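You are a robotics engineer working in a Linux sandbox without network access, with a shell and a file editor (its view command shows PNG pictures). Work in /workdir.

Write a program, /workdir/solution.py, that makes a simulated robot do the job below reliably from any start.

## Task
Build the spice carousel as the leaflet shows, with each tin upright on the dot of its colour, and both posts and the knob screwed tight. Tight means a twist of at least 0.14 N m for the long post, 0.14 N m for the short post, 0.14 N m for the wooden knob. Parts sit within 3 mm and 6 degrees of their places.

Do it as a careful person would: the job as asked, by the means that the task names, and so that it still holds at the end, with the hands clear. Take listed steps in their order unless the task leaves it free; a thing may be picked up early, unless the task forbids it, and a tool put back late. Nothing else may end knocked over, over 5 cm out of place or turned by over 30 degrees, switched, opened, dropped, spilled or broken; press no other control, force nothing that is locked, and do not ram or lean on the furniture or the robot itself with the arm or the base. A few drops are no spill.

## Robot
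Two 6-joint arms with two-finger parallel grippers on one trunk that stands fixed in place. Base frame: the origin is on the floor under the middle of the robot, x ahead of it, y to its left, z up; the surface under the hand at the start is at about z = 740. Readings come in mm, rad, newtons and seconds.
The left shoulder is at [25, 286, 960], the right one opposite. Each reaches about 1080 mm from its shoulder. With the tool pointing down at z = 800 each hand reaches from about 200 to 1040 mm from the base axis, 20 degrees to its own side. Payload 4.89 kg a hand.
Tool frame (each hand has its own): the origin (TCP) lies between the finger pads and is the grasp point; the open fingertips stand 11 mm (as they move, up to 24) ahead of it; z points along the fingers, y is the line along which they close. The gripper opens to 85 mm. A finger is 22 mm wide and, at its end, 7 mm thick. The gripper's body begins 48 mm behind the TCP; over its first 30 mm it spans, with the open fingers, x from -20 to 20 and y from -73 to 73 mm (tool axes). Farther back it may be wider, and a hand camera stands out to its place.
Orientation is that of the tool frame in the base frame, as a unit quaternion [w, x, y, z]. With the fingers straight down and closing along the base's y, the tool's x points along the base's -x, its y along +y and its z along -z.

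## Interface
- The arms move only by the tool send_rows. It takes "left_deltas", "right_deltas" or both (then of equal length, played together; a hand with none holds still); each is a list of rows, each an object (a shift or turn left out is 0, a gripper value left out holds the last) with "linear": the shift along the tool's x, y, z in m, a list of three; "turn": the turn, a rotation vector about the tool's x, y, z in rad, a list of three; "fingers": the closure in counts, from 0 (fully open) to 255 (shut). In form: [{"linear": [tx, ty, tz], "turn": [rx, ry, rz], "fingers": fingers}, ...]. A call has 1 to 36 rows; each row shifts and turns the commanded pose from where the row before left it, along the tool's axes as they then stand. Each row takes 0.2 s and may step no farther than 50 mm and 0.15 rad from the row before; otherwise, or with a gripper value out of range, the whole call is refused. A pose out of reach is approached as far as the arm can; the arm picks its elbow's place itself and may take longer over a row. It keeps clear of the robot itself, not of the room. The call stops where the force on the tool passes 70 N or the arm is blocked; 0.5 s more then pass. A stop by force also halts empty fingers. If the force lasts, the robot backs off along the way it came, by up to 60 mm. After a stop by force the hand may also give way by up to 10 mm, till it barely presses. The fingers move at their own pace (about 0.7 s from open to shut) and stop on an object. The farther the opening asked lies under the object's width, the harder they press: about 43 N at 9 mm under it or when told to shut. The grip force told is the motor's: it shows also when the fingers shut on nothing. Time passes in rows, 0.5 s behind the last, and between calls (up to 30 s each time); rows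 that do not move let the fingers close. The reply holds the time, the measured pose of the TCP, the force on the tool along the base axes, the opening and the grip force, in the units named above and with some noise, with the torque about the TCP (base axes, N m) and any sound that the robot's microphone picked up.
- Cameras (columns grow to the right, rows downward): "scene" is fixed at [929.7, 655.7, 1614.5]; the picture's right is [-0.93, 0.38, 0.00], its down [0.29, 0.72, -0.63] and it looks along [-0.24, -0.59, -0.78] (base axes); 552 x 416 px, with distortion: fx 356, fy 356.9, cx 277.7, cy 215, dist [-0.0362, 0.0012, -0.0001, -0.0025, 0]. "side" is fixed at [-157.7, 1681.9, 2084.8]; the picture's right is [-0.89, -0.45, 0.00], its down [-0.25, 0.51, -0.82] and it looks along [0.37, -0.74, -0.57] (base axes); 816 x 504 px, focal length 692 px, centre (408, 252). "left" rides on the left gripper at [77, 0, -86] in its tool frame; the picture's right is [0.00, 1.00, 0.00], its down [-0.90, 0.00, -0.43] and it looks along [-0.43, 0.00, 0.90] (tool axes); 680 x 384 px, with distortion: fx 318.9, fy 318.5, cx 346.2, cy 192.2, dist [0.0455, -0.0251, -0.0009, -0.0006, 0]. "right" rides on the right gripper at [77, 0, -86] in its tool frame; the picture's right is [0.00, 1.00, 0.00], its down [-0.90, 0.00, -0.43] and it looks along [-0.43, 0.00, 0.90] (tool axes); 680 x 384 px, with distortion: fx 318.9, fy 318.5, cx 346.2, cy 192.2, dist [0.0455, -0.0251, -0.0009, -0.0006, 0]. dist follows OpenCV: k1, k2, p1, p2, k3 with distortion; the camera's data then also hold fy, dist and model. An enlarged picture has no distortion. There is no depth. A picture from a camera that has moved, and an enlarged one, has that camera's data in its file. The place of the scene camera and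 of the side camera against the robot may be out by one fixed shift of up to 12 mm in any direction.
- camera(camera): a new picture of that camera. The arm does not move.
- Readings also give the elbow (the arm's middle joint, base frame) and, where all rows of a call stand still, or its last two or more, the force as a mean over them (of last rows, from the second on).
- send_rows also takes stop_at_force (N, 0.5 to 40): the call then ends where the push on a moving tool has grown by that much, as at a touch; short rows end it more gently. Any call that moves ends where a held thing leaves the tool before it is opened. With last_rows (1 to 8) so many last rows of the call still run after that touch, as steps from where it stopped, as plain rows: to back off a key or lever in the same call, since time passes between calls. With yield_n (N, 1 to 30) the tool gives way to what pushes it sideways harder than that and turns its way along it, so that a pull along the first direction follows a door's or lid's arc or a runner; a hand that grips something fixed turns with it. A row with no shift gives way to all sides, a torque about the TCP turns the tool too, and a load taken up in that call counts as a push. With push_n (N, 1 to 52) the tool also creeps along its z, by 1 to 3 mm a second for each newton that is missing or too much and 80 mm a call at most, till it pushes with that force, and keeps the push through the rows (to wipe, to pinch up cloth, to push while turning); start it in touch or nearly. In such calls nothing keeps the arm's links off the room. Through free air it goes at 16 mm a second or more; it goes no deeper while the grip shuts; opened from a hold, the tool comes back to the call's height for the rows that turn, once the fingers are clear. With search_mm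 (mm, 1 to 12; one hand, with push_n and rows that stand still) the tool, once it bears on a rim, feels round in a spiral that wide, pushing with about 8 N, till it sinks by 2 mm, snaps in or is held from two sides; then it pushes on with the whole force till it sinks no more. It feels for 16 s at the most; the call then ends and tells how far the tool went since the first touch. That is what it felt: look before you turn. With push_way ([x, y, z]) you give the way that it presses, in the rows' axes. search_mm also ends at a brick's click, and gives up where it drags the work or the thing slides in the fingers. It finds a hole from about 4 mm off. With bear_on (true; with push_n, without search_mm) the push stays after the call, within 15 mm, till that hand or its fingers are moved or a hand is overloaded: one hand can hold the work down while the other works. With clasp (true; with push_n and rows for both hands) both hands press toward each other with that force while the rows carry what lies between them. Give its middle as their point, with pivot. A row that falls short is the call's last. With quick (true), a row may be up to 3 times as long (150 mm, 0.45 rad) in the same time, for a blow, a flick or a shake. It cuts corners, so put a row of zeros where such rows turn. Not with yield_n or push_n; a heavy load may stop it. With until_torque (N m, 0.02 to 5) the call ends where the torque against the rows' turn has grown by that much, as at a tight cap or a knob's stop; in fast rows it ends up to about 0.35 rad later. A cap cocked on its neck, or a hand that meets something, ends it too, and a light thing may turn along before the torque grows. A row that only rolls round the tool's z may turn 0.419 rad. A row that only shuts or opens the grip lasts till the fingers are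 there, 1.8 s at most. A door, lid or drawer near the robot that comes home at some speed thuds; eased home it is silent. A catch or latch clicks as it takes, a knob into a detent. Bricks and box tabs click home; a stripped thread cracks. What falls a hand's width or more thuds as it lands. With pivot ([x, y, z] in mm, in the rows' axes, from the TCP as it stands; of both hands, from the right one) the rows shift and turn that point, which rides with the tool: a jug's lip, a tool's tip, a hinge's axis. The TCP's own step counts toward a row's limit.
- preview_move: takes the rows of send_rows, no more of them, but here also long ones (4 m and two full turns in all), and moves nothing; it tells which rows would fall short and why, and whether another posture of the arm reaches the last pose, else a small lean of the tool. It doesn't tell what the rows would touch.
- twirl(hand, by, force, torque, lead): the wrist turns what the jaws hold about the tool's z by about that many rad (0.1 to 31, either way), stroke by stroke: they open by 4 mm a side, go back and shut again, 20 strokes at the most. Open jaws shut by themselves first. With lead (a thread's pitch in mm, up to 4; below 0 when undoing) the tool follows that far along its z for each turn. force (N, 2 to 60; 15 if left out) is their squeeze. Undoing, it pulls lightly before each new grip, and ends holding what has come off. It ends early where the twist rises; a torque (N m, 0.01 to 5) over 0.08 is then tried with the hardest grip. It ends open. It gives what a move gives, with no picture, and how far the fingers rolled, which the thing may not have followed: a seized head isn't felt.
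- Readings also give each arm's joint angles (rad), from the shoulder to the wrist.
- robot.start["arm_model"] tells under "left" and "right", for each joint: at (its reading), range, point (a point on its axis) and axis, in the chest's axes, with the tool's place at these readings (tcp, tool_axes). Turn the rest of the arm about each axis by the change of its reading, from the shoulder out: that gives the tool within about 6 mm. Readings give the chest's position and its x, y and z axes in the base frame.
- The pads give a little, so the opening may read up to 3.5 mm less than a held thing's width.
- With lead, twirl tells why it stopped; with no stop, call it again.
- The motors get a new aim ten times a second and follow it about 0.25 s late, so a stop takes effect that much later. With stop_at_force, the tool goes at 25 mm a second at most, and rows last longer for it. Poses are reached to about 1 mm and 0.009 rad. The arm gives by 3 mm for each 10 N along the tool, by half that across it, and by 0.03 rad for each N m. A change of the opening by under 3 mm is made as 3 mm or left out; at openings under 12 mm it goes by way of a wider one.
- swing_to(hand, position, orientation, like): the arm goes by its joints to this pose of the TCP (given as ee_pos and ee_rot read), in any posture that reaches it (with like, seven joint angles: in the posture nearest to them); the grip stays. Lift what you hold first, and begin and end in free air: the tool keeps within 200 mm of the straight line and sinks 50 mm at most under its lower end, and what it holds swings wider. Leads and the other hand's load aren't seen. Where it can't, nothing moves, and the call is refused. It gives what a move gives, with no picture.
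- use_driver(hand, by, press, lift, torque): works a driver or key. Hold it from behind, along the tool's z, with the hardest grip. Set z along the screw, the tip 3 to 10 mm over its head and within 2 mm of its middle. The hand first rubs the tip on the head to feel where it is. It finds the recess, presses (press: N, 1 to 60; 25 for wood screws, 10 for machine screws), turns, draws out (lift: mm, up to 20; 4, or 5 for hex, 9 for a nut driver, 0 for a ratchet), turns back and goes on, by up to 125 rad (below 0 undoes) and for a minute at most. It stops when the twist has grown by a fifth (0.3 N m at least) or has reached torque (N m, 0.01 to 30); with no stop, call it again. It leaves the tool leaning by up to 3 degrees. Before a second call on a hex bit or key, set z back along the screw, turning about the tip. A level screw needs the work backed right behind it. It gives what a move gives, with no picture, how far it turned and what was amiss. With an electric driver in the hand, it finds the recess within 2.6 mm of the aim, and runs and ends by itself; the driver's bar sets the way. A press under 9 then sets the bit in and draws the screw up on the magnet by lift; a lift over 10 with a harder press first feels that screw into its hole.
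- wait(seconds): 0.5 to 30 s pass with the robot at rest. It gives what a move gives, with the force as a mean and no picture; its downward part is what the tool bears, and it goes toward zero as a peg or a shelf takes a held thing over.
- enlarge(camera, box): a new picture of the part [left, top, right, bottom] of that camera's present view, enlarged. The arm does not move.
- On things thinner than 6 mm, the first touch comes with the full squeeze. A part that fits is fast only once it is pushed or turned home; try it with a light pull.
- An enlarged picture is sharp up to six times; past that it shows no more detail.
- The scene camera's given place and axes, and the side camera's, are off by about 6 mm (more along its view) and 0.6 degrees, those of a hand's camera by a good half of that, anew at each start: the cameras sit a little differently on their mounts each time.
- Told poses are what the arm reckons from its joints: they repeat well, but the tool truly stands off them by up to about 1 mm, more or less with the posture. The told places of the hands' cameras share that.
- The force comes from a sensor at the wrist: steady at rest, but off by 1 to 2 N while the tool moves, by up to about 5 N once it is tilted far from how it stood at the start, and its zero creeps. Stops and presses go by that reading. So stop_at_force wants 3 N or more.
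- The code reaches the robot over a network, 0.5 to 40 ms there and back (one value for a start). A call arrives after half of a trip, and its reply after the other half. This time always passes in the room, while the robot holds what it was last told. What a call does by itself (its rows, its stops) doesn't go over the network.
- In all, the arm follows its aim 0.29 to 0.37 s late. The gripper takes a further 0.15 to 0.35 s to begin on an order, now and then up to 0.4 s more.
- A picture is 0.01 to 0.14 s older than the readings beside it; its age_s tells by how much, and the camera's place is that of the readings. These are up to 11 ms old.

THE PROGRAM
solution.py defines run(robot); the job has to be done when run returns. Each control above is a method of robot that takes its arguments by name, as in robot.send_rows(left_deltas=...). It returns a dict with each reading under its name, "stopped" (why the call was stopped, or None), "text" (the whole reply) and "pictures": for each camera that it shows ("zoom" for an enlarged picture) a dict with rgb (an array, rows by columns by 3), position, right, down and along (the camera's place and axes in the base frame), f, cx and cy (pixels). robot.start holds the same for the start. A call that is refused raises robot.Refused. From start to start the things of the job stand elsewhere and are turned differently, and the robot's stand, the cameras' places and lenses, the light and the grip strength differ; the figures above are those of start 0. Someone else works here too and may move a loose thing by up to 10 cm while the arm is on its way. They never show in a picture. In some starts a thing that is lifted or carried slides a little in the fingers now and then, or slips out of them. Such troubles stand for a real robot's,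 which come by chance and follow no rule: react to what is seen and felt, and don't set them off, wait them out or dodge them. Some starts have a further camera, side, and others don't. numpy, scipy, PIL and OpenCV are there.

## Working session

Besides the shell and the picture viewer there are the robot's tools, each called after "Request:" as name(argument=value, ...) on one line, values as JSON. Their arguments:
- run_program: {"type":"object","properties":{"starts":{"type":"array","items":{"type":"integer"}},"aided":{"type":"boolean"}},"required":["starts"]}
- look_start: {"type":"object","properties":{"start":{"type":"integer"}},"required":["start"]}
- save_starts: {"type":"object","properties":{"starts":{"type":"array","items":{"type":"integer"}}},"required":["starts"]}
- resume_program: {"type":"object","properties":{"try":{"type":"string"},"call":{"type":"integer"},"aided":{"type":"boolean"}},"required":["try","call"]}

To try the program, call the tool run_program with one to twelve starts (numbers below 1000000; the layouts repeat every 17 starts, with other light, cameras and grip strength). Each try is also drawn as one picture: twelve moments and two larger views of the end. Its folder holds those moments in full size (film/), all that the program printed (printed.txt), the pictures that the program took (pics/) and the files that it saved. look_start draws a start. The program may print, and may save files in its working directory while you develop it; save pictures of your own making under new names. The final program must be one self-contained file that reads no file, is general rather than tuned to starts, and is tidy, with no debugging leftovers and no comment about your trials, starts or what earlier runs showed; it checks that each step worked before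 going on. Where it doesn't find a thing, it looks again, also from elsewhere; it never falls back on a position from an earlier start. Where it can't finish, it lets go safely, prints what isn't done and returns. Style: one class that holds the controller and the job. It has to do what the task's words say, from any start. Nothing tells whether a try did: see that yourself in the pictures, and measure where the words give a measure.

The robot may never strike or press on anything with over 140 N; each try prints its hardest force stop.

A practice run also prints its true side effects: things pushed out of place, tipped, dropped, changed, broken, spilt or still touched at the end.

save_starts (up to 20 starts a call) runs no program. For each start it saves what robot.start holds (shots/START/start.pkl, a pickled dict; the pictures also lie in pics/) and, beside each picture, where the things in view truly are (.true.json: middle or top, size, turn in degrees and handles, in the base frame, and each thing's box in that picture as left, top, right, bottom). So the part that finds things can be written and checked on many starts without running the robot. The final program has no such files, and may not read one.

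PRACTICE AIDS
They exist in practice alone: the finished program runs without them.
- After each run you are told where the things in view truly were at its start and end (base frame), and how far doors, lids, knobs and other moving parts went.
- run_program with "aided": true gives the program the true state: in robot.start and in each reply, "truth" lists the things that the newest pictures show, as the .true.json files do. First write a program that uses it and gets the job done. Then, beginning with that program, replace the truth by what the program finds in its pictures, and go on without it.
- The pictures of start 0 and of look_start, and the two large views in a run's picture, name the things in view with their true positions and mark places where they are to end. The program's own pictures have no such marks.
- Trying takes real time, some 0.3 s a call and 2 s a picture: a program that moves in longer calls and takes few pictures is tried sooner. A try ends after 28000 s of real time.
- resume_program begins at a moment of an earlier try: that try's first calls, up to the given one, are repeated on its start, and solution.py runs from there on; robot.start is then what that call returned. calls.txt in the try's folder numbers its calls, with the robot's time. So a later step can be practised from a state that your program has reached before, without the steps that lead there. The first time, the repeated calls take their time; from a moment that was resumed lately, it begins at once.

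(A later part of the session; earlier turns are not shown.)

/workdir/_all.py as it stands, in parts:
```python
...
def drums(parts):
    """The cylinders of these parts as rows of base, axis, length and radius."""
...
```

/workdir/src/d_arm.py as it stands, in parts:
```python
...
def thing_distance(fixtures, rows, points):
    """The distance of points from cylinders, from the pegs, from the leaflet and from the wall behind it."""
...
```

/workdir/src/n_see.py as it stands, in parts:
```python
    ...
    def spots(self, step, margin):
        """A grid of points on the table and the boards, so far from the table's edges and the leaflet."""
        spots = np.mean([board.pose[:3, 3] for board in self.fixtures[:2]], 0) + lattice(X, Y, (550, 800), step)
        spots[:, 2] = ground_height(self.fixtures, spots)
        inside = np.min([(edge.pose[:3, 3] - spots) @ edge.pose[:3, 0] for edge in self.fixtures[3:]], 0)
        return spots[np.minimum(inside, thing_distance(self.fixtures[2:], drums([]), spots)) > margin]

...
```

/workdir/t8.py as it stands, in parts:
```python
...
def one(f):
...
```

```bash
cd /workdir && cat src/m_move.py src/n_see.py src/o_plan.py
```

```text
class Trouble(Exception):
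    """A step did not work out; it may be tried again."""


class Carousel:
    """The controller and the job."""

    def __init__(self, robot):
        self.robot, self.now = robot, dict(robot.start)
        chest = np.array(self.now['chest position'])
        self.arms = {hand: arm_geometry(self.now['arm_model'][hand], chest) for hand in HANDS}
        self.mounts = {hand: np.zeros(6) for hand in HANDS}
        self.lenses = {hand: make_view(self.now['pictures'][hand], self.tool(hand), 85, self.mounts[hand]) for hand in HANDS}
        self.level = 740.0
        self.fixtures, self.parts, self.built = [], [], []
        self.tours = 0
        self.load = None
        self.busy = None

    def note(self, what, **data):
        pass

    # Moving

    def call(self, control, **arguments):
        self.now.update(getattr(self.robot, control)(**arguments))
        return self.now

    def tool(self, hand):
        w, *xyz = self.now[hand + '_ee_rot']
        return frame(Rotation.from_quat([*xyz, w]).as_matrix(), self.now[hand + '_ee_pos'])

    def width(self, hand):
        return self.now[hand + '_width']

    def send(self, hand, poses, still=0, **options):
        """Plays tool poses as rows and tells why that was stopped, if it was."""
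        poses = np.concatenate([poses, np.repeat(poses[-1:], still, axis=0)])
        for chunk in np.array_split(poses, (len(poses) - 1) // 36 + 1):
            steps = np.linalg.inv(np.concatenate([[self.tool(hand)], chunk[:-1]])) @ chunk
            rows = [{'linear': (step[:3, 3] / 1000).tolist(), 'turn': rotvec(step[:3, :3]).tolist()} for step in steps]
            if self.call('send_rows', **{hand + '_deltas': rows}, **options)['stopped']:
                return self.now['stopped']

    def set_fingers(self, hand, width):
        counts = int(np.clip(round(255 * (1 - width / 85)), 0, 255))
        self.call('send_rows', **{hand + '_deltas': [{'fingers': counts}, {}, {}]})

    def settle(self, hand, goal):
        """Takes out what is left between the tool and its goal."""
        for _ in range(3):
            miss = np.linalg.inv(self.tool(hand)) @ goal
            if np.linalg.norm(miss[:3, 3]) < 0.25 and np.linalg.norm(rotvec(miss[:3, :3])) < 0.003:
                return
            self.send(hand, leg(self.arms[hand], self.tool(hand), goal, 10), still=2)

    def clearance(self, hand, tools, balls, rows):
        """For each tool pose: the room between spheres on the tool (or the arm) and anything else; -inf out of reach."""
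        pose = posture(self.arms[hand], tools)
        room = np.full(len(tools), -np.inf)
        for chunk in np.array_split(np.flatnonzero(pose.reached), len(tools) // 16 + 1):
            if len(chunk):
                points, links = apply(tools[chunk], balls[:, :3]), pose.links[chunk]
                near = np.minimum(thing_distance(self.fixtures, rows, points),
                                  ground_distance(self.fixtures, self.level, points) * 3) - balls[:, 3]
                far = np.minimum(thing_distance(self.fixtures, rows, links), links[..., 2] - self.level - BOARD_HEIGHT)
                room[chunk] = np.minimum(near.min(1), np.where(far < 80, far - 66, 80).min(1))
        return room

    def body(self, hand):
        """Spheres round the hand and what it holds."""
        balls = hand_spheres(self.width(hand), fingertip(self.width(hand)))
        if self.load:
            held = spheres(self.load.part)
            balls = np.vstack([balls, np.column_stack([apply(self.load.pose, held[:, :3]), held[:, 3]])])
        return balls

    def obstacles(self, *skipped):
        return drums(part for part in self.parts if not any(part is other for other in (*skipped, self.load and self.load.part)))

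    def raised(self, hand, pose, height):
        """The pose lifted to a height at least, and drawn in as far as the arm needs for that."""
        arm = self.arms[hand]
        inward = unit((arm.base - pose[:3, 3]) * [1, 1, 0])
        poses = shifted(pose, max(height - pose[2, 3], 0) * Z + np.arange(0, 300, 5)[:, None] * inward)
        return poses[np.argmax(posture(arm, poses).spare > 0)]

    def route(self, hand, goal):
        """The lowest clear way to a pose: up, across and down."""
        arm, start, balls, rows = self.arms[hand], self.tool(hand), self.body(hand), self.obstacles()
        step = 28 if self.load else 40
        at_ends = np.minimum(self.clearance(hand, np.array([start, goal]), balls, rows) - 1, 8)
        far = np.linalg.norm((goal - start)[:2, 3]) > 70
        for height in np.arange(min(start[2, 3], goal[2, 3]), self.level + 520, 25):
            up, over = self.raised(hand, start, height), self.raised(hand, goal, height)
            legs = [leg(arm, a, b, size) for a, b, size in ((start, up, 20), (up, over, step), (over, goal, 20))]
            if far and apply(legs[1], balls[:, :3])[..., 2].min() < self.level + 95:
                continue
            needs = (at_ends[0], 20 if far else min(at_ends), at_ends[1])
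            if all(self.clearance(hand, legs[i], balls, rows).min() > needs[i] for i in (1, 0, 2)):
                return np.concatenate([poses for poses in legs if len(poses) > 1 or poses is legs[1] or poses is legs[2]])
        raise Trouble(f'the {hand} hand has no clear way')

    def travel(self, hand, goal):
        """Brings a hand to a pose, after the other one has made room."""
        if self.busy not in (None, hand):
            self.park(self.busy)
        self.busy = hand
        stopped = self.send(hand, self.route(hand, goal), still=2)
        if stopped:
            raise Trouble(f'the {hand} hand was stopped on its way: {stopped}')

    def park(self, hand):
        base = self.arms[hand].base
        self.travel(hand, frame(DOWN, [base[0] + 340, base[1] * 1.3, self.level + 420]))
        self.busy = None

    # Looking

    def picture(self, hand, target=None, radius=None):
        """A view from the hand's camera: the whole picture, or enlarged to a ball round a target."""
        lens, tool = self.lenses[hand], self.tool(hand)
        box = [0, 0, *lens.size]
        if target is not None:
            pixel, depth = project(lens, apply(lens.tool @ np.linalg.inv(tool), target))
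            half = np.minimum(max(lens.f * radius / depth, lens.size[1] / 10) * lens.size / lens.size[1], lens.size / 2)
            pixel = np.clip(pixel, half, lens.size - half)
            box = [*np.ceil(pixel - half), *np.floor(pixel + half)]
        picture = self.robot.enlarge(camera=hand, box=[int(side) for side in box])['pictures']['zoom']
        return make_view(picture, tool, self.width(hand), self.mounts[hand])

    def eye_pose(self, hand, target, azimuth, zenith, distance):
        """The tool pose from which the camera looks at a target, toward an azimuth and so far off the vertical."""
        lens = np.linalg.inv(self.lenses[hand].tool) @ self.lenses[hand].told
        rot = turn(azimuth * Z) @ turn((angle(lens[:3, 2], Z) - zenith) * Y) @ DOWN
        return frame(rot, target - rot @ (lens[:3, 3] + distance * lens[:3, 2]))

    def look(self, hand, target, azimuth, zenith, distance):
        """A list with the view of a target, as near to the one asked (angles in degrees) as the arm can take it."""
        offset = target - self.arms[hand].base
        azimuth, ahead = np.radians(azimuth), np.arctan2(offset[1], offset[0])
        poses = np.array([self.eye_pose(hand, target, azimuth + share * (ahead - azimuth), np.radians(zenith + 28 * share),
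                                        distance * (1 + share / 5)) for share in np.linspace(0, 1, 11)])
        clear = self.clearance(hand, poses, self.body(hand), self.obstacles()) > 35
        if not clear.any():
            return []
        self.travel(hand, poses[np.argmax(clear)])
        return [self.picture(hand)]

    def find_fixtures(self):
        """Finds the boards from high above, then the leaflet behind them."""
        views = []
        for reach in (660, 800):
            for hand in HANDS:
                views += self.look(hand, np.array([reach, self.arms[hand].base[1] * 0.7, self.level]), 0, reach / 8 - 68, 550)
            boards = find_boards(views, (200, 1250, -850, 850), self.level)
            if len(boards) == 2:
                break
        else:
            raise Trouble('the two boards are not in sight')
        for board in boards:
            search(board, views, variations(board, lattice(X, Y, (24, 24), 4), np.outer(np.radians([-2, 0, 2]), Z)), 3)
        fit(boards, views, (6, 4, 3), (9, 9, 0.1, 1e-4, 1e-4, 0.03))
        between = np.mean([apply(board.pose, SHAPES[board.kind].size[0] / 2 * X) for board in boards], 0)
        leaflet = Record(kind='leaflet', pose=frame(boards[0].pose[:3, :3], between))
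        views = sum((self.look(hand, between + 120 * Z + side * 100 * Y, -side * 25, 48, 500)
                     for hand, side in (('left', 1), ('right', -1))), [])
        search(leaflet, views, variations(leaflet, lattice(X, Y, (100, 130), 5), np.outer(np.radians([-4, -2, 0, 2, 4]), Z)), 4)
        fit([leaflet], views, (8, 5, 3), (9, 9, 0.1, 1e-4, 1e-4, 0.03))
        self.fixtures = boards + [leaflet]

    def tour(self):
        """Views of the table all round both boards; each tour takes them from other sides."""
        views, aside = [], (0, 35, -35)[self.tours % 3]
        self.tours += 1
        for hand, board in zip(HANDS, sorted(self.fixtures[:2], key=lambda board: board.pose[1, 3])):
            inward = -np.sign(self.arms[hand].base[1])
            for x, y, azimuth, zenith, distance in TOUR:
                views += self.look(hand, apply(board.pose, (x, inward * y, 0)), inward * azimuth + aside, zenith, distance)
        return views

    def find_table(self, views):
        """Calibrates the cameras on the boards, sets the leaflet right and finds the four edges of the table."""
        boards, leaflet = self.fixtures[:2], self.fixtures[2]
        self.calibrate(views, boards, (9, 6, 4, 3, 2, 2), (9, 9, 0.1, 1e-4, 1e-4, 0.03))
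        search(leaflet, views, variations(leaflet, lattice(X, Y, (14, 14), 2), np.outer(np.radians(np.arange(-4, 5)), Z)), 1.5)
        fit([leaflet], views, (2, 1.5), (4, 4, 0.1, 1e-4, 1e-4, 0.02))
        between, edges = np.mean([board.pose[:3, 3] for board in boards], 0), []
        for quarter, near in enumerate((240, 480, 220, 480)):
            edge = Record(kind='table edge', pose=frame(boards[0].pose[:3, :3] @ turn(quarter * np.pi / 2 * Z), between))
            shifts = np.outer(np.arange(near, near + 320, 2), edge.pose[:3, 0])
            search(edge, views, variations(edge, shifts, np.outer(np.radians(np.arange(-3, 4)), Z)), 2, self.fixtures)
            edges.append(edge)
        self.fixtures += edges

    def spots(self, step, margin):
        """A grid of points on the table and the boards, so far from the table's edges and the leaflet."""
        spots = np.mean([board.pose[:3, 3] for board in self.fixtures[:2]], 0) + lattice(X, Y, (550, 800), step)
        spots[:, 2] = ground_height(self.fixtures, spots)
        inside = np.min([(edge.pose[:3, 3] - spots) @ edge.pose[:3, 0] for edge in self.fixtures[3:]], 0)
        return spots[np.minimum(inside, thing_distance(self.fixtures[2:], drums([]), spots)) > margin]

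    def calibrate(self, views, things, spans, leeway):
        """Corrects each hand camera's mount so that its views agree about these things."""
        for hand in HANDS:
            own = [view for view in views if view.mount is self.mounts[hand]]
            fit(things, own, spans, leeway, others=things, mount=self.mounts[hand])

    def detect(self, kind, count, views, known):
        """The best few parts of a kind that the views show beside the known ones."""
        found = guesses(kind, views, self.spots(6, 3), known, self.fixtures, count + 4)
        found = [part for part in found if part.score > 0.7 * found[min(count, len(found)) - 1].score]
        for part in found:
            home_in(part, views, known, self.fixtures, (2.5, 2, 1.5, 1.2))
            part.score += likeness(kind, views, part.pose[None], 1.5, known + self.fixtures)[0]
        kept = []
        for part in sorted(found, key=lambda part: -part.score):
            if all(overlap(part, other) < 4 for other in known + kept):
                kept.append(part)
        return [part for part in kept[:count] if part.score > 0.35]

    def survey(self):
        """Finds everything anew: the carousel as far as it is built, and all loose parts."""
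        if not self.fixtures:
            self.find_fixtures()
        views = self.tour()
        if len(self.fixtures) == 3:
            self.find_table(views)
        known = list(self.built)
        if known:
            widest = max(known, key=lambda part: girth(part.kind))
            turns = np.outer([0] if is_round(widest.kind) else np.arange(-0.45, 0.45, 0.1), Z)
            poses = variations(widest, lattice(X, Y, (120, 120), 4), turns)
            carry(known, poses[np.argmax(likeness(widest.kind, views, poses, 2.5))] @ np.linalg.inv(widest.pose))
            for mate in known:
                if mate is widest or not is_round(mate.kind):
                    self.measure_mate(mate, views, (3, 2, 1.2))
        for kind, count in STOCK.items():
            missing = count - sum(part.kind == kind for part in known)
            found = self.detect(kind, missing, views, known) if missing else []
            for part in found:
                part.name, part.seen_by = kind, None
                if not is_round(kind):
                    match_dots(part, [], views)
            if kind == 'tin' and found:
                self.calibrate(views, known + found, (2, 1.5, 1.2, 1), (2, 2, 1, 0.02, 0.02, 0.05)) if not self.built else None
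                colours = [colour for colour in TINTS if all(part.name != colour for part in known)]
                shades = [tin_shade(tin, views, known + found) for tin in found]
                gaps = np.array([[colour_gap(seen, colour) for colour in colours] for seen in shades])
                for tin, colour in zip(*linear_sum_assignment(gaps)):
                    found[tin].name = colours[colour]
            known += found
        self.parts = known

    def viewpoints(self, hand, part):
        """Two tool poses from which the camera sees much of a part, and from well apart."""
        distance = 150 + girth(part.kind) + length(part.kind) / 3
        poses = np.array([self.eye_pose(hand, middle(part), azimuth, zenith, distance + extra) for azimuth, zenith, extra
                          in product(np.arange(12) * np.pi / 6, np.radians((26, 42, 55)), (0, 70))])
        poses = poses[self.clearance(hand, poses, self.body(hand), self.obstacles()) > 22]
        if len(poses) < 2:
            raise Trouble(f'the {hand} hand cannot look at the {part.kind}')
        lens = np.linalg.inv(self.lenses[hand].tool) @ self.lenses[hand].told
        eyes, worth = apply(poses, lens[:3, 3]), []
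        for pose, eye in zip(poses, eyes):
            probes = outline(part, eye)[2]
            probes = probes[~drums_hide(drums([part]), probes, eye)]
            worth.append(1 - drums_hide(self.obstacles(part), probes, eye).mean() - np.linalg.norm(eye - middle(part)) / 700
                         - 0.3 * angle(pose[:3, 2], -Z))
        rolls = posture(self.arms[hand], np.concatenate([poses, [self.tool(hand)]])).roll
        rays = eyes - middle(part)
        pairs = (np.add.outer(worth, worth) + 1.5 * np.minimum(angle(rays[:, None], rays), 0.75)
                 - 0.04 * (np.abs(np.subtract.outer(rolls[:-1], rolls[:-1])) + np.abs(rolls[:-1] - rolls[-1])[:, None]))
        return poses[list(np.unravel_index(pairs.argmax(), pairs.shape))]

    def close_views(self, hand, part):
        """Whole and enlarged views of a part from two sides."""
        if self.width(hand) < 80:
            self.set_fingers(hand, 85)
        whole, near = [], []
        for pose in self.viewpoints(hand, part):
            self.travel(hand, pose)
            whole.append(self.picture(hand))
            near.append(self.picture(hand, middle(part), np.hypot(girth(part.kind), length(part.kind) / 2) + 15))
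            near[-1].white = whole[-1].white
        return whole, near

    def inspect(self, hand, part):
        """Measures a loose part from close by, and makes sure that its neighbours are where they were."""
        whole, near = self.close_views(hand, part)
        others = [other for other in self.parts if other is not part]
        spans = (2, 1.5, 1, 0.7, 0.5)
        spots = self.spots(5, 3)
        spots = spots[np.linalg.norm((spots - middle(part))[:, :2], axis=1) < 25]
        tries = [Record(kind=part.kind, pose=part.pose)]
        fit(tries, near, (3, *spans), (3, 3, 2, 0.05, 0.05, 0.05), others=others)
        tries[0].score = agreement(tries[0], near, others, spans[-1])
        if part.kind in ROLLING and (part.pose[2, 2] < 0.8 or tries[0].score < 0.4):
            for guess in guesses(part.kind, near, spots, others, self.fixtures, 2):
                home_in(guess, near, others, self.fixtures, spans)
                tries.append(guess)
        best = max(tries, key=lambda attempt: attempt.score)
        self.note('inspect', part=part, best=best, near=near, whole=whole, others=others)
        if best.score < 0.25 or part.kind == 'tin' and colour_gap(tin_shade(best, near, others), part.name) > 0.5:
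            raise Trouble(f'the {title(part.name)} is not where it was seen')
        part.pose, part.seen_by, part.views = best.pose, hand, near
        if part.kind == 'tin' and lid_lead(part, near, others) < (-0.5 if abs(part.pose[2, 2]) > 0.8 else 0):
            part.pose = reversed_part(part).pose
        if abs(part.pose[2, 2]) > 0.999:
            part.pose = levelled(part)
        for other in others:
            if other.kind not in SCREWED and other not in self.built and np.linalg.norm(middle(other) - middle(part)) < 160:
                if sum(len(edges_of(other, view, self.parts).points) for view in whole) > 80:
                    if agreement(other, whole, self.parts, 2.5) < 0.25:
                        raise Trouble(f'the {title(other.name)} has been moved')

    def measure_mate(self, mate, views, spans, leeway=3):
        """Measures the foot or a carrier, and moves all that is built along with it."""
        tins = [part for part in self.built if part.kind == 'tin' and part.mate is mate]
        if not is_round(mate.kind):
            poses = variations(mate, 0 * Z, np.outer(np.arange(-0.62, 0.62, 0.02), Z))
            around = [part for part in self.parts if part is not mate and part.kind not in ('foot', 'large carrier')]
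            move = poses[np.argmax(likeness(mate.kind, views, poses, 2, around))] @ np.linalg.inv(mate.pose)
            carry([mate, *tins], move)
            match_dots(mate, tins, views)
        body = [mate] + [part for part in self.built if part.mate is mate and part.kind != 'tin']
        before = mate.pose
        fit(body, views, spans, (leeway, leeway, leeway / 2, 1e-4, 1e-4, 0.05), others=self.parts, joined=True)
        carry(tins, mate.pose @ np.linalg.inv(before))
        for part in self.built:
            if part not in body + tins:
                part.pose = shifted(part.pose, (mate.pose - before)[:3, 3])
        return agreement(mate, views, self.parts, spans[-1])

    # Planning

    def best_spin(self, hand, pose, grip, lift, gaps, rows):
        """The best tool pose and opening for a grip turned about the axis of a part that rests at this pose."""
        if abs(pose[2, 2]) < 0.999:
            side = unit(np.cross(Z, pose[:3, 2]))
            pose = frame(np.column_stack([np.cross(side, pose[:3, 2]), side, pose[:3, 2]]), pose[:3, 3])
        tools = pose @ frame(turn(np.outer(np.arange(40) * np.pi / 20, Z)), 0 * Z) @ grip.pose
        tools = tools[(tools[:, 2, 2] < -0.2) & (np.abs(tools[:, 2, 1]) < 0.35)]
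        paths = shifted(tools[:, None], np.outer(np.linspace(0, lift, int(lift / 14) + 2), Z))
        arm = posture(self.arms[hand], paths)
        reached = np.all(arm.reached & (np.abs(arm.roll) < ROLL_LIMIT - 0.2), axis=1)
        tools, paths, best = tools[reached], paths[reached], Record(cost=np.inf)
        if not len(tools):
            return best
        strain = (0.15 * np.abs(arm.roll[reached, 0]) + np.clip(1 - arm.spare[reached].min(1) / 25, 0, 1)
                  + 1.5 * angle(tools[:, :3, 2], -Z) ** 2 + 5 * np.abs(tools[:, 2, 1]))
        for opening in np.unique(np.minimum(grip.width + np.array(gaps), 85)):
            balls = hand_spheres(opening, fingertip(grip.width))
            room = self.clearance(hand, paths.reshape(-1, 4, 4), balls, rows).reshape(len(tools), -1).min(1)
            costs = np.where(room > 1.5, strain + 12 / np.clip(room, 1, 25) + 12 / (opening - grip.width), np.inf)
            if costs.min() < best.cost:
                best = Record(cost=costs.min(), tool=tools[costs.argmin()], opening=opening, room=room[costs.argmin()])
        return best

    def taking(self, hand, part, grip):
        """How a hand takes a part where it rests."""
        rows = drums([part])
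        rows = np.vstack([self.obstacles(part), rows[(rows[:, 7] > 25) | (rows[:, 7] < 7)]])
        return self.best_spin(hand, part.pose, grip, 35, (18, 11, 6), rows)

    def leaving(self, hand, part, grip, goal, lift):
        """How a hand sets a part down at a goal and lets go."""
        return self.best_spin(hand, goal, grip, lift, (7,) if part.kind == 'small carrier' else (14, 8), self.obstacles(part))

    def rests(self, part, finishers):
        """Free level spots near a part from which one of the given hands can take it straight from above."""
        radius, spots = girth(part.kind), self.spots(20, girth(part.kind) + 60)
        around = ground_height(self.fixtures, spots[:, None] + circle(0, radius + 12, 12)[0])
        room = thing_distance(self.fixtures, self.obstacles(part), spots + 12 * Z) - radius
        foot = next(other for other in self.parts if other.kind == 'foot')
        free = np.all(np.abs(around - spots[:, 2:]) < 1, axis=1) & (np.linalg.norm((spots - middle(foot))[:, :2], axis=1) > radius + 150)
        tools = frame(DOWN, spots + (length(part.kind) + 150) * Z)
        free &= np.any([posture(self.arms[hand], tools).spare > 15 for hand in finishers], axis=0) & (room > 25)
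        costs = np.linalg.norm((spots - middle(part))[:, :2], axis=1) / 400 + np.clip(60 - room, 0, None) / 15
        chosen = []
        for index in sorted(np.flatnonzero(free), key=costs.__getitem__):
            if len(chosen) < 8 and all(np.linalg.norm(spots[index] - other) > 70 for _, other in chosen):
                chosen.append((costs[index], spots[index]))
        return chosen

    def plan(self, part, seat):
        """The next move of a part: to its seat if a hand can do that, else upright to a free spot, else laid down there."""
        hold, options = HOLDS[part.kind], grips(part.kind)
        lift = hold.entry + 14
        ease = {hand: min(grip.cost + self.leaving(hand, part, grip, seat, lift).cost for grip in options if grip.lean <= hold.lean)
                for hand in HANDS}
        if np.isinf(min(ease.values())):
            raise Trouble(f'no hand can bring the {title(part.name)} to its place')
        rests = self.rests(part, [hand for hand in HANDS if ease[hand] < min(ease.values()) + 1.5])
        best = Record(cost=np.inf)
        for grip, hand in product(options, HANDS):
            if grip.cost + 3 > best.cost:
                break
            take = self.taking(hand, part, grip)
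            goals = [(0, seat, lift)] if grip.lean <= hold.lean else []
            goals += [(5 + cost, frame(np.eye(3), spot), 30) for cost, spot in rests]
            for (cost, spot), aside in product(rests[:3] if grip.lean > 30 else (), (0, -0.8, 0.8)):
                toward = self.arms[hand].base - spot
                pose = shifted(lying(part.kind, np.arctan2(toward[1], toward[0]) + aside), spot)
                goals.append((14 + cost + abs(aside), rested(part.kind, pose[None], self.fixtures)[0], 30))
            for extra, goal, height in goals:
                cost = grip.cost + take.cost + extra + 0.5 * (hand != part.seen_by)
                if cost + 1.3 < best.cost:
                    cost += self.leaving(hand, part, grip, goal, height).cost
                    if cost < best.cost:
                        best = Record(cost=cost, hand=hand, take=take, goal=goal, direct=goal is seat, lift=height, grip=grip)
        if np.isinf(best.cost):
            raise Trouble(f'no hand can take the {title(part.name)} where it is')
        return best
```

```bash
cd /workdir && cat t8.py t4.py devruns/survey.py; ls runs devruns; ls runs/010*
```

```text
from dev import *
import sys,time
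START=pickle.load(open('shots/0/start.pkl','rb'))
def ctrl(f):
    F=pickle.load(open(f+'/found.pkl','rb'))
    c=Carousel(Record(start=START)); c.fixtures=[Record(**vars(p)) for p in F['fixtures']]; c.parts=[Record(**vars(p)) for p in F['parts']]
    for p in c.parts:
        p.name=p.name.split()[0] if p.kind=='tin' else p.kind; p.seen_by=None
        if abs(p.pose[2,2])>.998: p.pose=levelled(p)
    return c
def one(f):
    s=int(f.split('start')[1].split('/')[0])%17; c=ctrl(f); t=time.time(); out='%d:'%s
    foot=[p for p in c.parts if p.kind=='foot'][0]; c.built=[foot]
    for name,mate,h in STEPS:
        m=[p for p in c.built if p.kind==mate][0]; p=[p for p in c.parts if p.name==name and p not in c.built][0]
        seat=m.pose@frame(np.eye(3),pockets(mate)[SHAPES[mate].colours.index(name)] if name in TINTS else h*Z); 
        for k in range(3):
            try: pl=c.plan(p,seat)
            except Exception as e: out+=' [%s]'%str(e)[:50]; break
            if pl.cost>7 or not pl.direct and (pl.grip.lean or pl.cost>10): out+=' %s(%s%s %.0f r%.0f)'%(name[:7],pl.hand[0],pl.grip.name,pl.cost,pl.take.room)
            p.pose=pl.goal
            if pl.direct: break
        p.pose=seat; c.built.append(p)
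    return out.replace(', ',',')+' t %.0f'%(time.time()-t)
if __name__=='__main__':
    from multiprocessing import Pool
    cv2.setNumThreads(1)
    for o in Pool(2).imap(one,sys.argv[1:]): print(o,flush=True)
from dev import *
import sys,time,offs,functools
def one(f):
    s=int(f.split('start')[1].split('/')[0])%17
    S=loadsurvey(f+'/survey.pkl'); t=time.time()
    c=Carousel.__new__(Carousel); c.mounts=S.mounts; c.fixtures=S.fixtures; c.level=740.
    c.find_table(S.views); lf=S.fixtures[2]; out='%d leaf %s %.1f'%(s,(lf.pose[:2,3]-OFF[s]).round(),np.degrees(rotvec(lf.pose[:3,:3]))[2])
    known=[]
    for kind,n in (('large carrier',1),('small carrier',1),('foot',1),('tin',12),('ring',2),('long post',1),('knob',1),('short post',1)):
        got=c.detect(kind,n,S.views,known); known+=got
        if kind=='tin': c.calibrate(S.views,known,(2,1.5,1.2,1),(2,2,1,.02,.02,.05))
        out+=' | %s %.2f/%.2f'%(kind[:7],got[-1].score,c.runner[0].score if c.runner else 0)
        if kind in('long post','knob','short post'): out+=' %s %.2f'%(middle(got[0]).round().astype(int),got[0].pose[2,2])
    err=[]
    for T in offs.truth(s):
        p=min(known,key=lambda p:np.linalg.norm(middle(p)-T['centre'])); err.append(np.linalg.norm(middle(p)-T['centre'])); p.name=T['name']
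    for p in known:
        if p.kind=='tin': p.shade=tin_shade(p,S.views,known)
        if 'carrier' in p.kind: p.shade=dot_shades(p,S.views)
    pickle.dump(dict(parts=known,mounts=c.mounts,fixtures=c.fixtures),open(f+'/found.pkl','wb'))
    return out+' err %.1f t %.0f'%(max(err),time.time()-t)
if __name__=='__main__':
    from multiprocessing import Pool
    cv2.setNumThreads(1)
    for o in Pool(2).imap(one,sys.argv[1:]): print(o,flush=True)


import pickle, time
def pack(c, v):
    return dict(rgb=v.rgb.astype(np.uint8), told=v.told, f=v.f, centre=v.centre, tool=v.tool, width=v.width,
                hand='left' if v.mount is c.mounts['left'] else 'right')
def run(robot):
    c = Carousel(robot)
    t = time.process_time()
    a = c.find_fixtures()
    print([(f.kind, f.pose[:2, 3].round().tolist(), round(np.degrees(rotvec(f.pose[:3, :3])[2]), 1)) for f in c.fixtures])
    b = c.tour()
    print(len(b), c.now['t'], time.process_time() - t)
    pickle.dump(dict(leaf=[pack(c, v) for v in a], views=[pack(c, v) for v in b], fixtures=[(f.kind, f.pose) for f in c.fixtures]), open('survey.pkl', 'wb'))
devruns:
survey.py

runs:
002_start0
003_start0
004_start0
004_start1
004_start2
004_start3
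004_start4
004_start5
004_start6
004_start7
004_start8
005_start10
005_start11
005_start12
005_start13
005_start14
005_start15
005_start16
005_start9
006_start1
007_start1
008_start1
009_start2
009_start4
010_start17
010_start18
010_start22
010_start23
010_start24
010_start27
010_start29
010_start30
010_start31
010_start32
010_start33
runs/010_start17:
calls.txt
film
film.png
found.pkl
pics
printed.txt
solution.py
survey.pkl

runs/010_start18:
calls.txt
film
film.png
found.pkl
pics
printed.txt
solution.py
survey.pkl

runs/010_start22:
calls.txt
film
film.png
found.pkl
pics
printed.txt
solution.py
survey.pkl

runs/010_start23:
calls.txt
film
film.png
found.pkl
pics
printed.txt
solution.py
survey.pkl

runs/010_start24:
calls.txt
film
film.png
found.pkl
pics
printed.txt
solution.py
survey.pkl

runs/010_start27:
calls.txt
film
film.png
found.pkl
pics
printed.txt
solution.py
survey.pkl

runs/010_start29:
calls.txt
film
film.png
found.pkl
pics
printed.txt
solution.py
survey.pkl

runs/010_start30:
calls.txt
film
film.png
found.pkl
pics
printed.txt
solution.py
survey.pkl

runs/010_start31:
calls.txt
film
film.png
found.pkl
pics
printed.txt
solution.py
survey.pkl

runs/010_start32:
calls.txt
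film
film.png
found.pkl
pics
printed.txt
solution.py
survey.pkl

runs/010_start33:
calls.txt
film
film.png
found.pkl
pics
printed.txt
solution.py
survey.pkl
```

```bash
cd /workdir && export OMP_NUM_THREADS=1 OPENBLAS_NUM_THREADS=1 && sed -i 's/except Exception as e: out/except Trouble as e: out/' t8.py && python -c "
import t8
print(t8.one('runs/010_start17'))
" 2>&1 | tail -15
```

```text
          ~~~~~~^^^^^^^^^^^^^^^^^^^^
  File "/workdir/t8.py", line 18, in one
    try: pl=c.plan(p,seat)
            ~~~~~~^^^^^^^^
  File "/workdir/_all.py", line 1209, in plan
    rests = self.rests(part, [hand for hand in HANDS if ease[hand] < min(ease.values()) + 1.5])
  File "/workdir/_all.py", line 1189, in rests
    room = thing_distance(self.fixtures, self.obstacles(part), spots + 12 * Z) - radius
           ~~~~~~~~~~~~~~^^^^^^^^^^^^^^^^^^^^^^^^^^^^^^^^^^^^^^^^^^^^^^^^^^^^^
  File "/workdir/_all.py", line 785, in thing_distance
    rows = rows[np.all((rows[:, :3] > flat.min(0) - reach) & (rows[:, :3] < flat.max(0) + reach), axis=1)]
                                      ~~~~~~~~^^^
    return umr_minimum(a, axis, None, out, keepdims, initial, where)
ValueError: zero-size array to reduction operation minimum which has no identity
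```

View /workdir/start0/pics/000_scene.png

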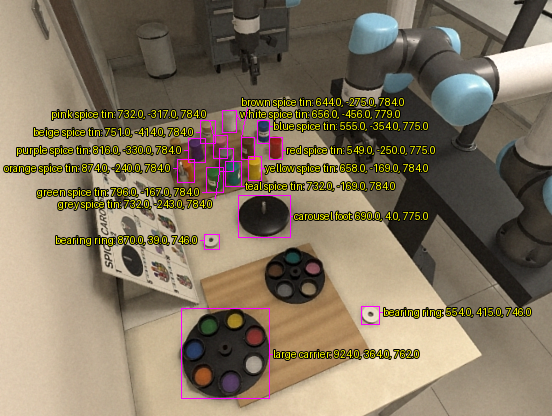

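```bash
cd /workdir && export OMP_NUM_THREADS=1 OPENBLAS_NUM_THREADS=1 && python - <<'E'
import re
f='src/n_see.py'; s=open(f).read()
s=s.replace("return spots[np.minimum(inside, thing_distance(self.fixtures[2:], drums([]), spots)) > margin]","return spots[(inside > margin) & (thing_distance(self.fixtures[2:], drums([]), spots) > min(margin, 75))]")
open(f,'w').write(s)
E
time python t8.py runs/009_* runs/010_* 2>&1 | cut -c1-600
```

```text
2: long po(r(-15,72,3) 11 r11) small c(l(15,18,2) 15 r2) short p(r('ends',4) 27 r4) short p(l(-60,35,3) 13 r12) knob(r(0,24,8) 9 r21) t 50
4: small c(l(15,18,2) 15 r2) short p(r(-60,35,6) 19 r2) grey(r(60,45,13) 16 r4) t 29
0: small c(r(-15,18,2) 15 r2) short p(r(72,35,6) 14 r10) t 26
1: white(r(-15,55,13) 12 r9) small c(l(15,18,2) 15 r2) short p(r(-60,35,3) 14 r13) knob(r(-60,24,8) 13 r33) t 31
5: small c(l(-15,18,2) 15 r2) short p(r(60,35,3) 14 r9) pink(r(-15,55,13) 9 r19) t 30
6: small c(r(-15,18,2) 15 r2) short p(r(60,35,3) 14 r11) t 30
7: small c(l(-15,18,2) 15 r2) short p(r(72,35,3) 14 r17) pink(r(-15,55,13) 9 r21) knob(r(-72,24,8) 21 r33) knob(r(15,24,8) 10 r21) t 36
10: small c(l(15,18,2) 15 r2) short p(r(-60,35,3) 14 r9) t 31
12: small c(r(-15,18,2) 15 r2) short p(r(72,35,6) 14 r11) pink(r(-15,55,13) 9 r17) t 31
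13: small c(l(15,18,2) 15 r2) short p(r(-90,35,3) 21 r19) short p(r(60,35,3) 13 r12) t 33
14: red(r(72,35,13) 14 r9) small c(l(15,18,2) 15 r2) short p(r(-60,35,6) 13 r13) knob(r(0,24,8) 8 r27) t 40
15: long po(r(-30,72,8) 11 r15) white(r(-30,55,13) 12 r18) small c(l(-15,18,2) 15 r2) short p(r(120,35,3) 22 r11) short p(r(60,35,10) 12 r20) beige(r(72,45,8) 16 r15) brown(r(45,45,13) 12 r16) knob(r(-15,24,8) 10 r12) t 56
16: small c(l(15,18,2) 15 r2) short p(r(-45,45,0) 18 r4) t 35
real	3m52.203s
user	7m36.194s
sys	0m0.298s
```

```bash
cd /workdir && head -12 runs/010_start17/calls.txt | cut -c1-250; wc -l runs/010_start17/calls.txt; cat runs/010_start17/printed.txt; ls runs/010_start17/pics | head -8; du -sh runs; df -h . | tail -1; python -c "
import pickle
s=pickle.load(open('shots/0/start.pkl','rb')); print(list(s)); print(s['text'][:1500])"
```

```text
1 2.4 s send_rows
2 2.4 s enlarge
3 5.8 s send_rows
4 8.4 s send_rows
5 8.5 s enlarge
6 12.3 s send_rows
7 12.3 s enlarge
8 16.2 s send_rows
9 20.2 s send_rows
10 20.2 s enlarge
11 23.6 s send_rows
12 23.6 s enlarge
47 runs/010_start17/calls.txt
[('carrier board', [767.0, 330.0], np.float64(0.7)), ('tin board', [769.0, -276.0], np.float64(0.2)), ('leaflet', [948.0, 14.0], np.float64(0.6))]
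18 89.8 1.7449008099999999
000_left.json
000_left.png
000_right.json
000_right.png
000_scene.json
000_scene.png
000_side.json
000_side.png
572M	runs
/dev/vda        252G  2.2G   80G   3% /
['stopped', 'text', 't', 'left_ee_pos', 'left_ee_rot', 'left_ft_force', 'left_torque', 'left_width', 'left_grip_force', 'left_joint angles', 'left_elbow', 'right_ee_pos', 'right_ee_rot', 'right_ft_force', 'right_torque', 'right_width', 'right_grip_force', 'right_joint angles', 'right_elbow', 'chest position', 'chest axes', 'pictures', 'arm_model']
t: 0.0
left_ee_pos: [537.7, 157.9, 1067.4]
left_ee_rot: [0.0, 0.0, 1.0, -0.001]
left_ft_force: [0.0, 0.0, 0.0]
left_torque: [0.0, 0.0, 0.0]
left_width: 85.0
left_grip_force: 0.0
left_joint angles: [0.253, 0.101, 0.0, 1.658, 1.761, 1.569, 0.253]
left_elbow: [99.9, 402.0, 1383.0]
right_ee_pos: [593.9, -374.4, 998.2]
right_ee_rot: [0.0, 0.0, 1.0, 0.0]
right_ft_force: [0.0, 0.0, 0.0]
right_torque: [0.0, 0.0, 0.0]
right_width: 85.0
right_grip_force: 0.1
right_joint angles: [-0.168, 0.126, 0.0, 1.815, 1.941, 1.571, -0.168]
right_elbow: [112.9, -421.9, 1382.1]
chest position: [-0.1, -0.1, 960.1]
chest axes: [[1.0, 0.0, 0.0], [0.0, 1.0, 0.0], [0.0, 0.0, 1.0]]
```

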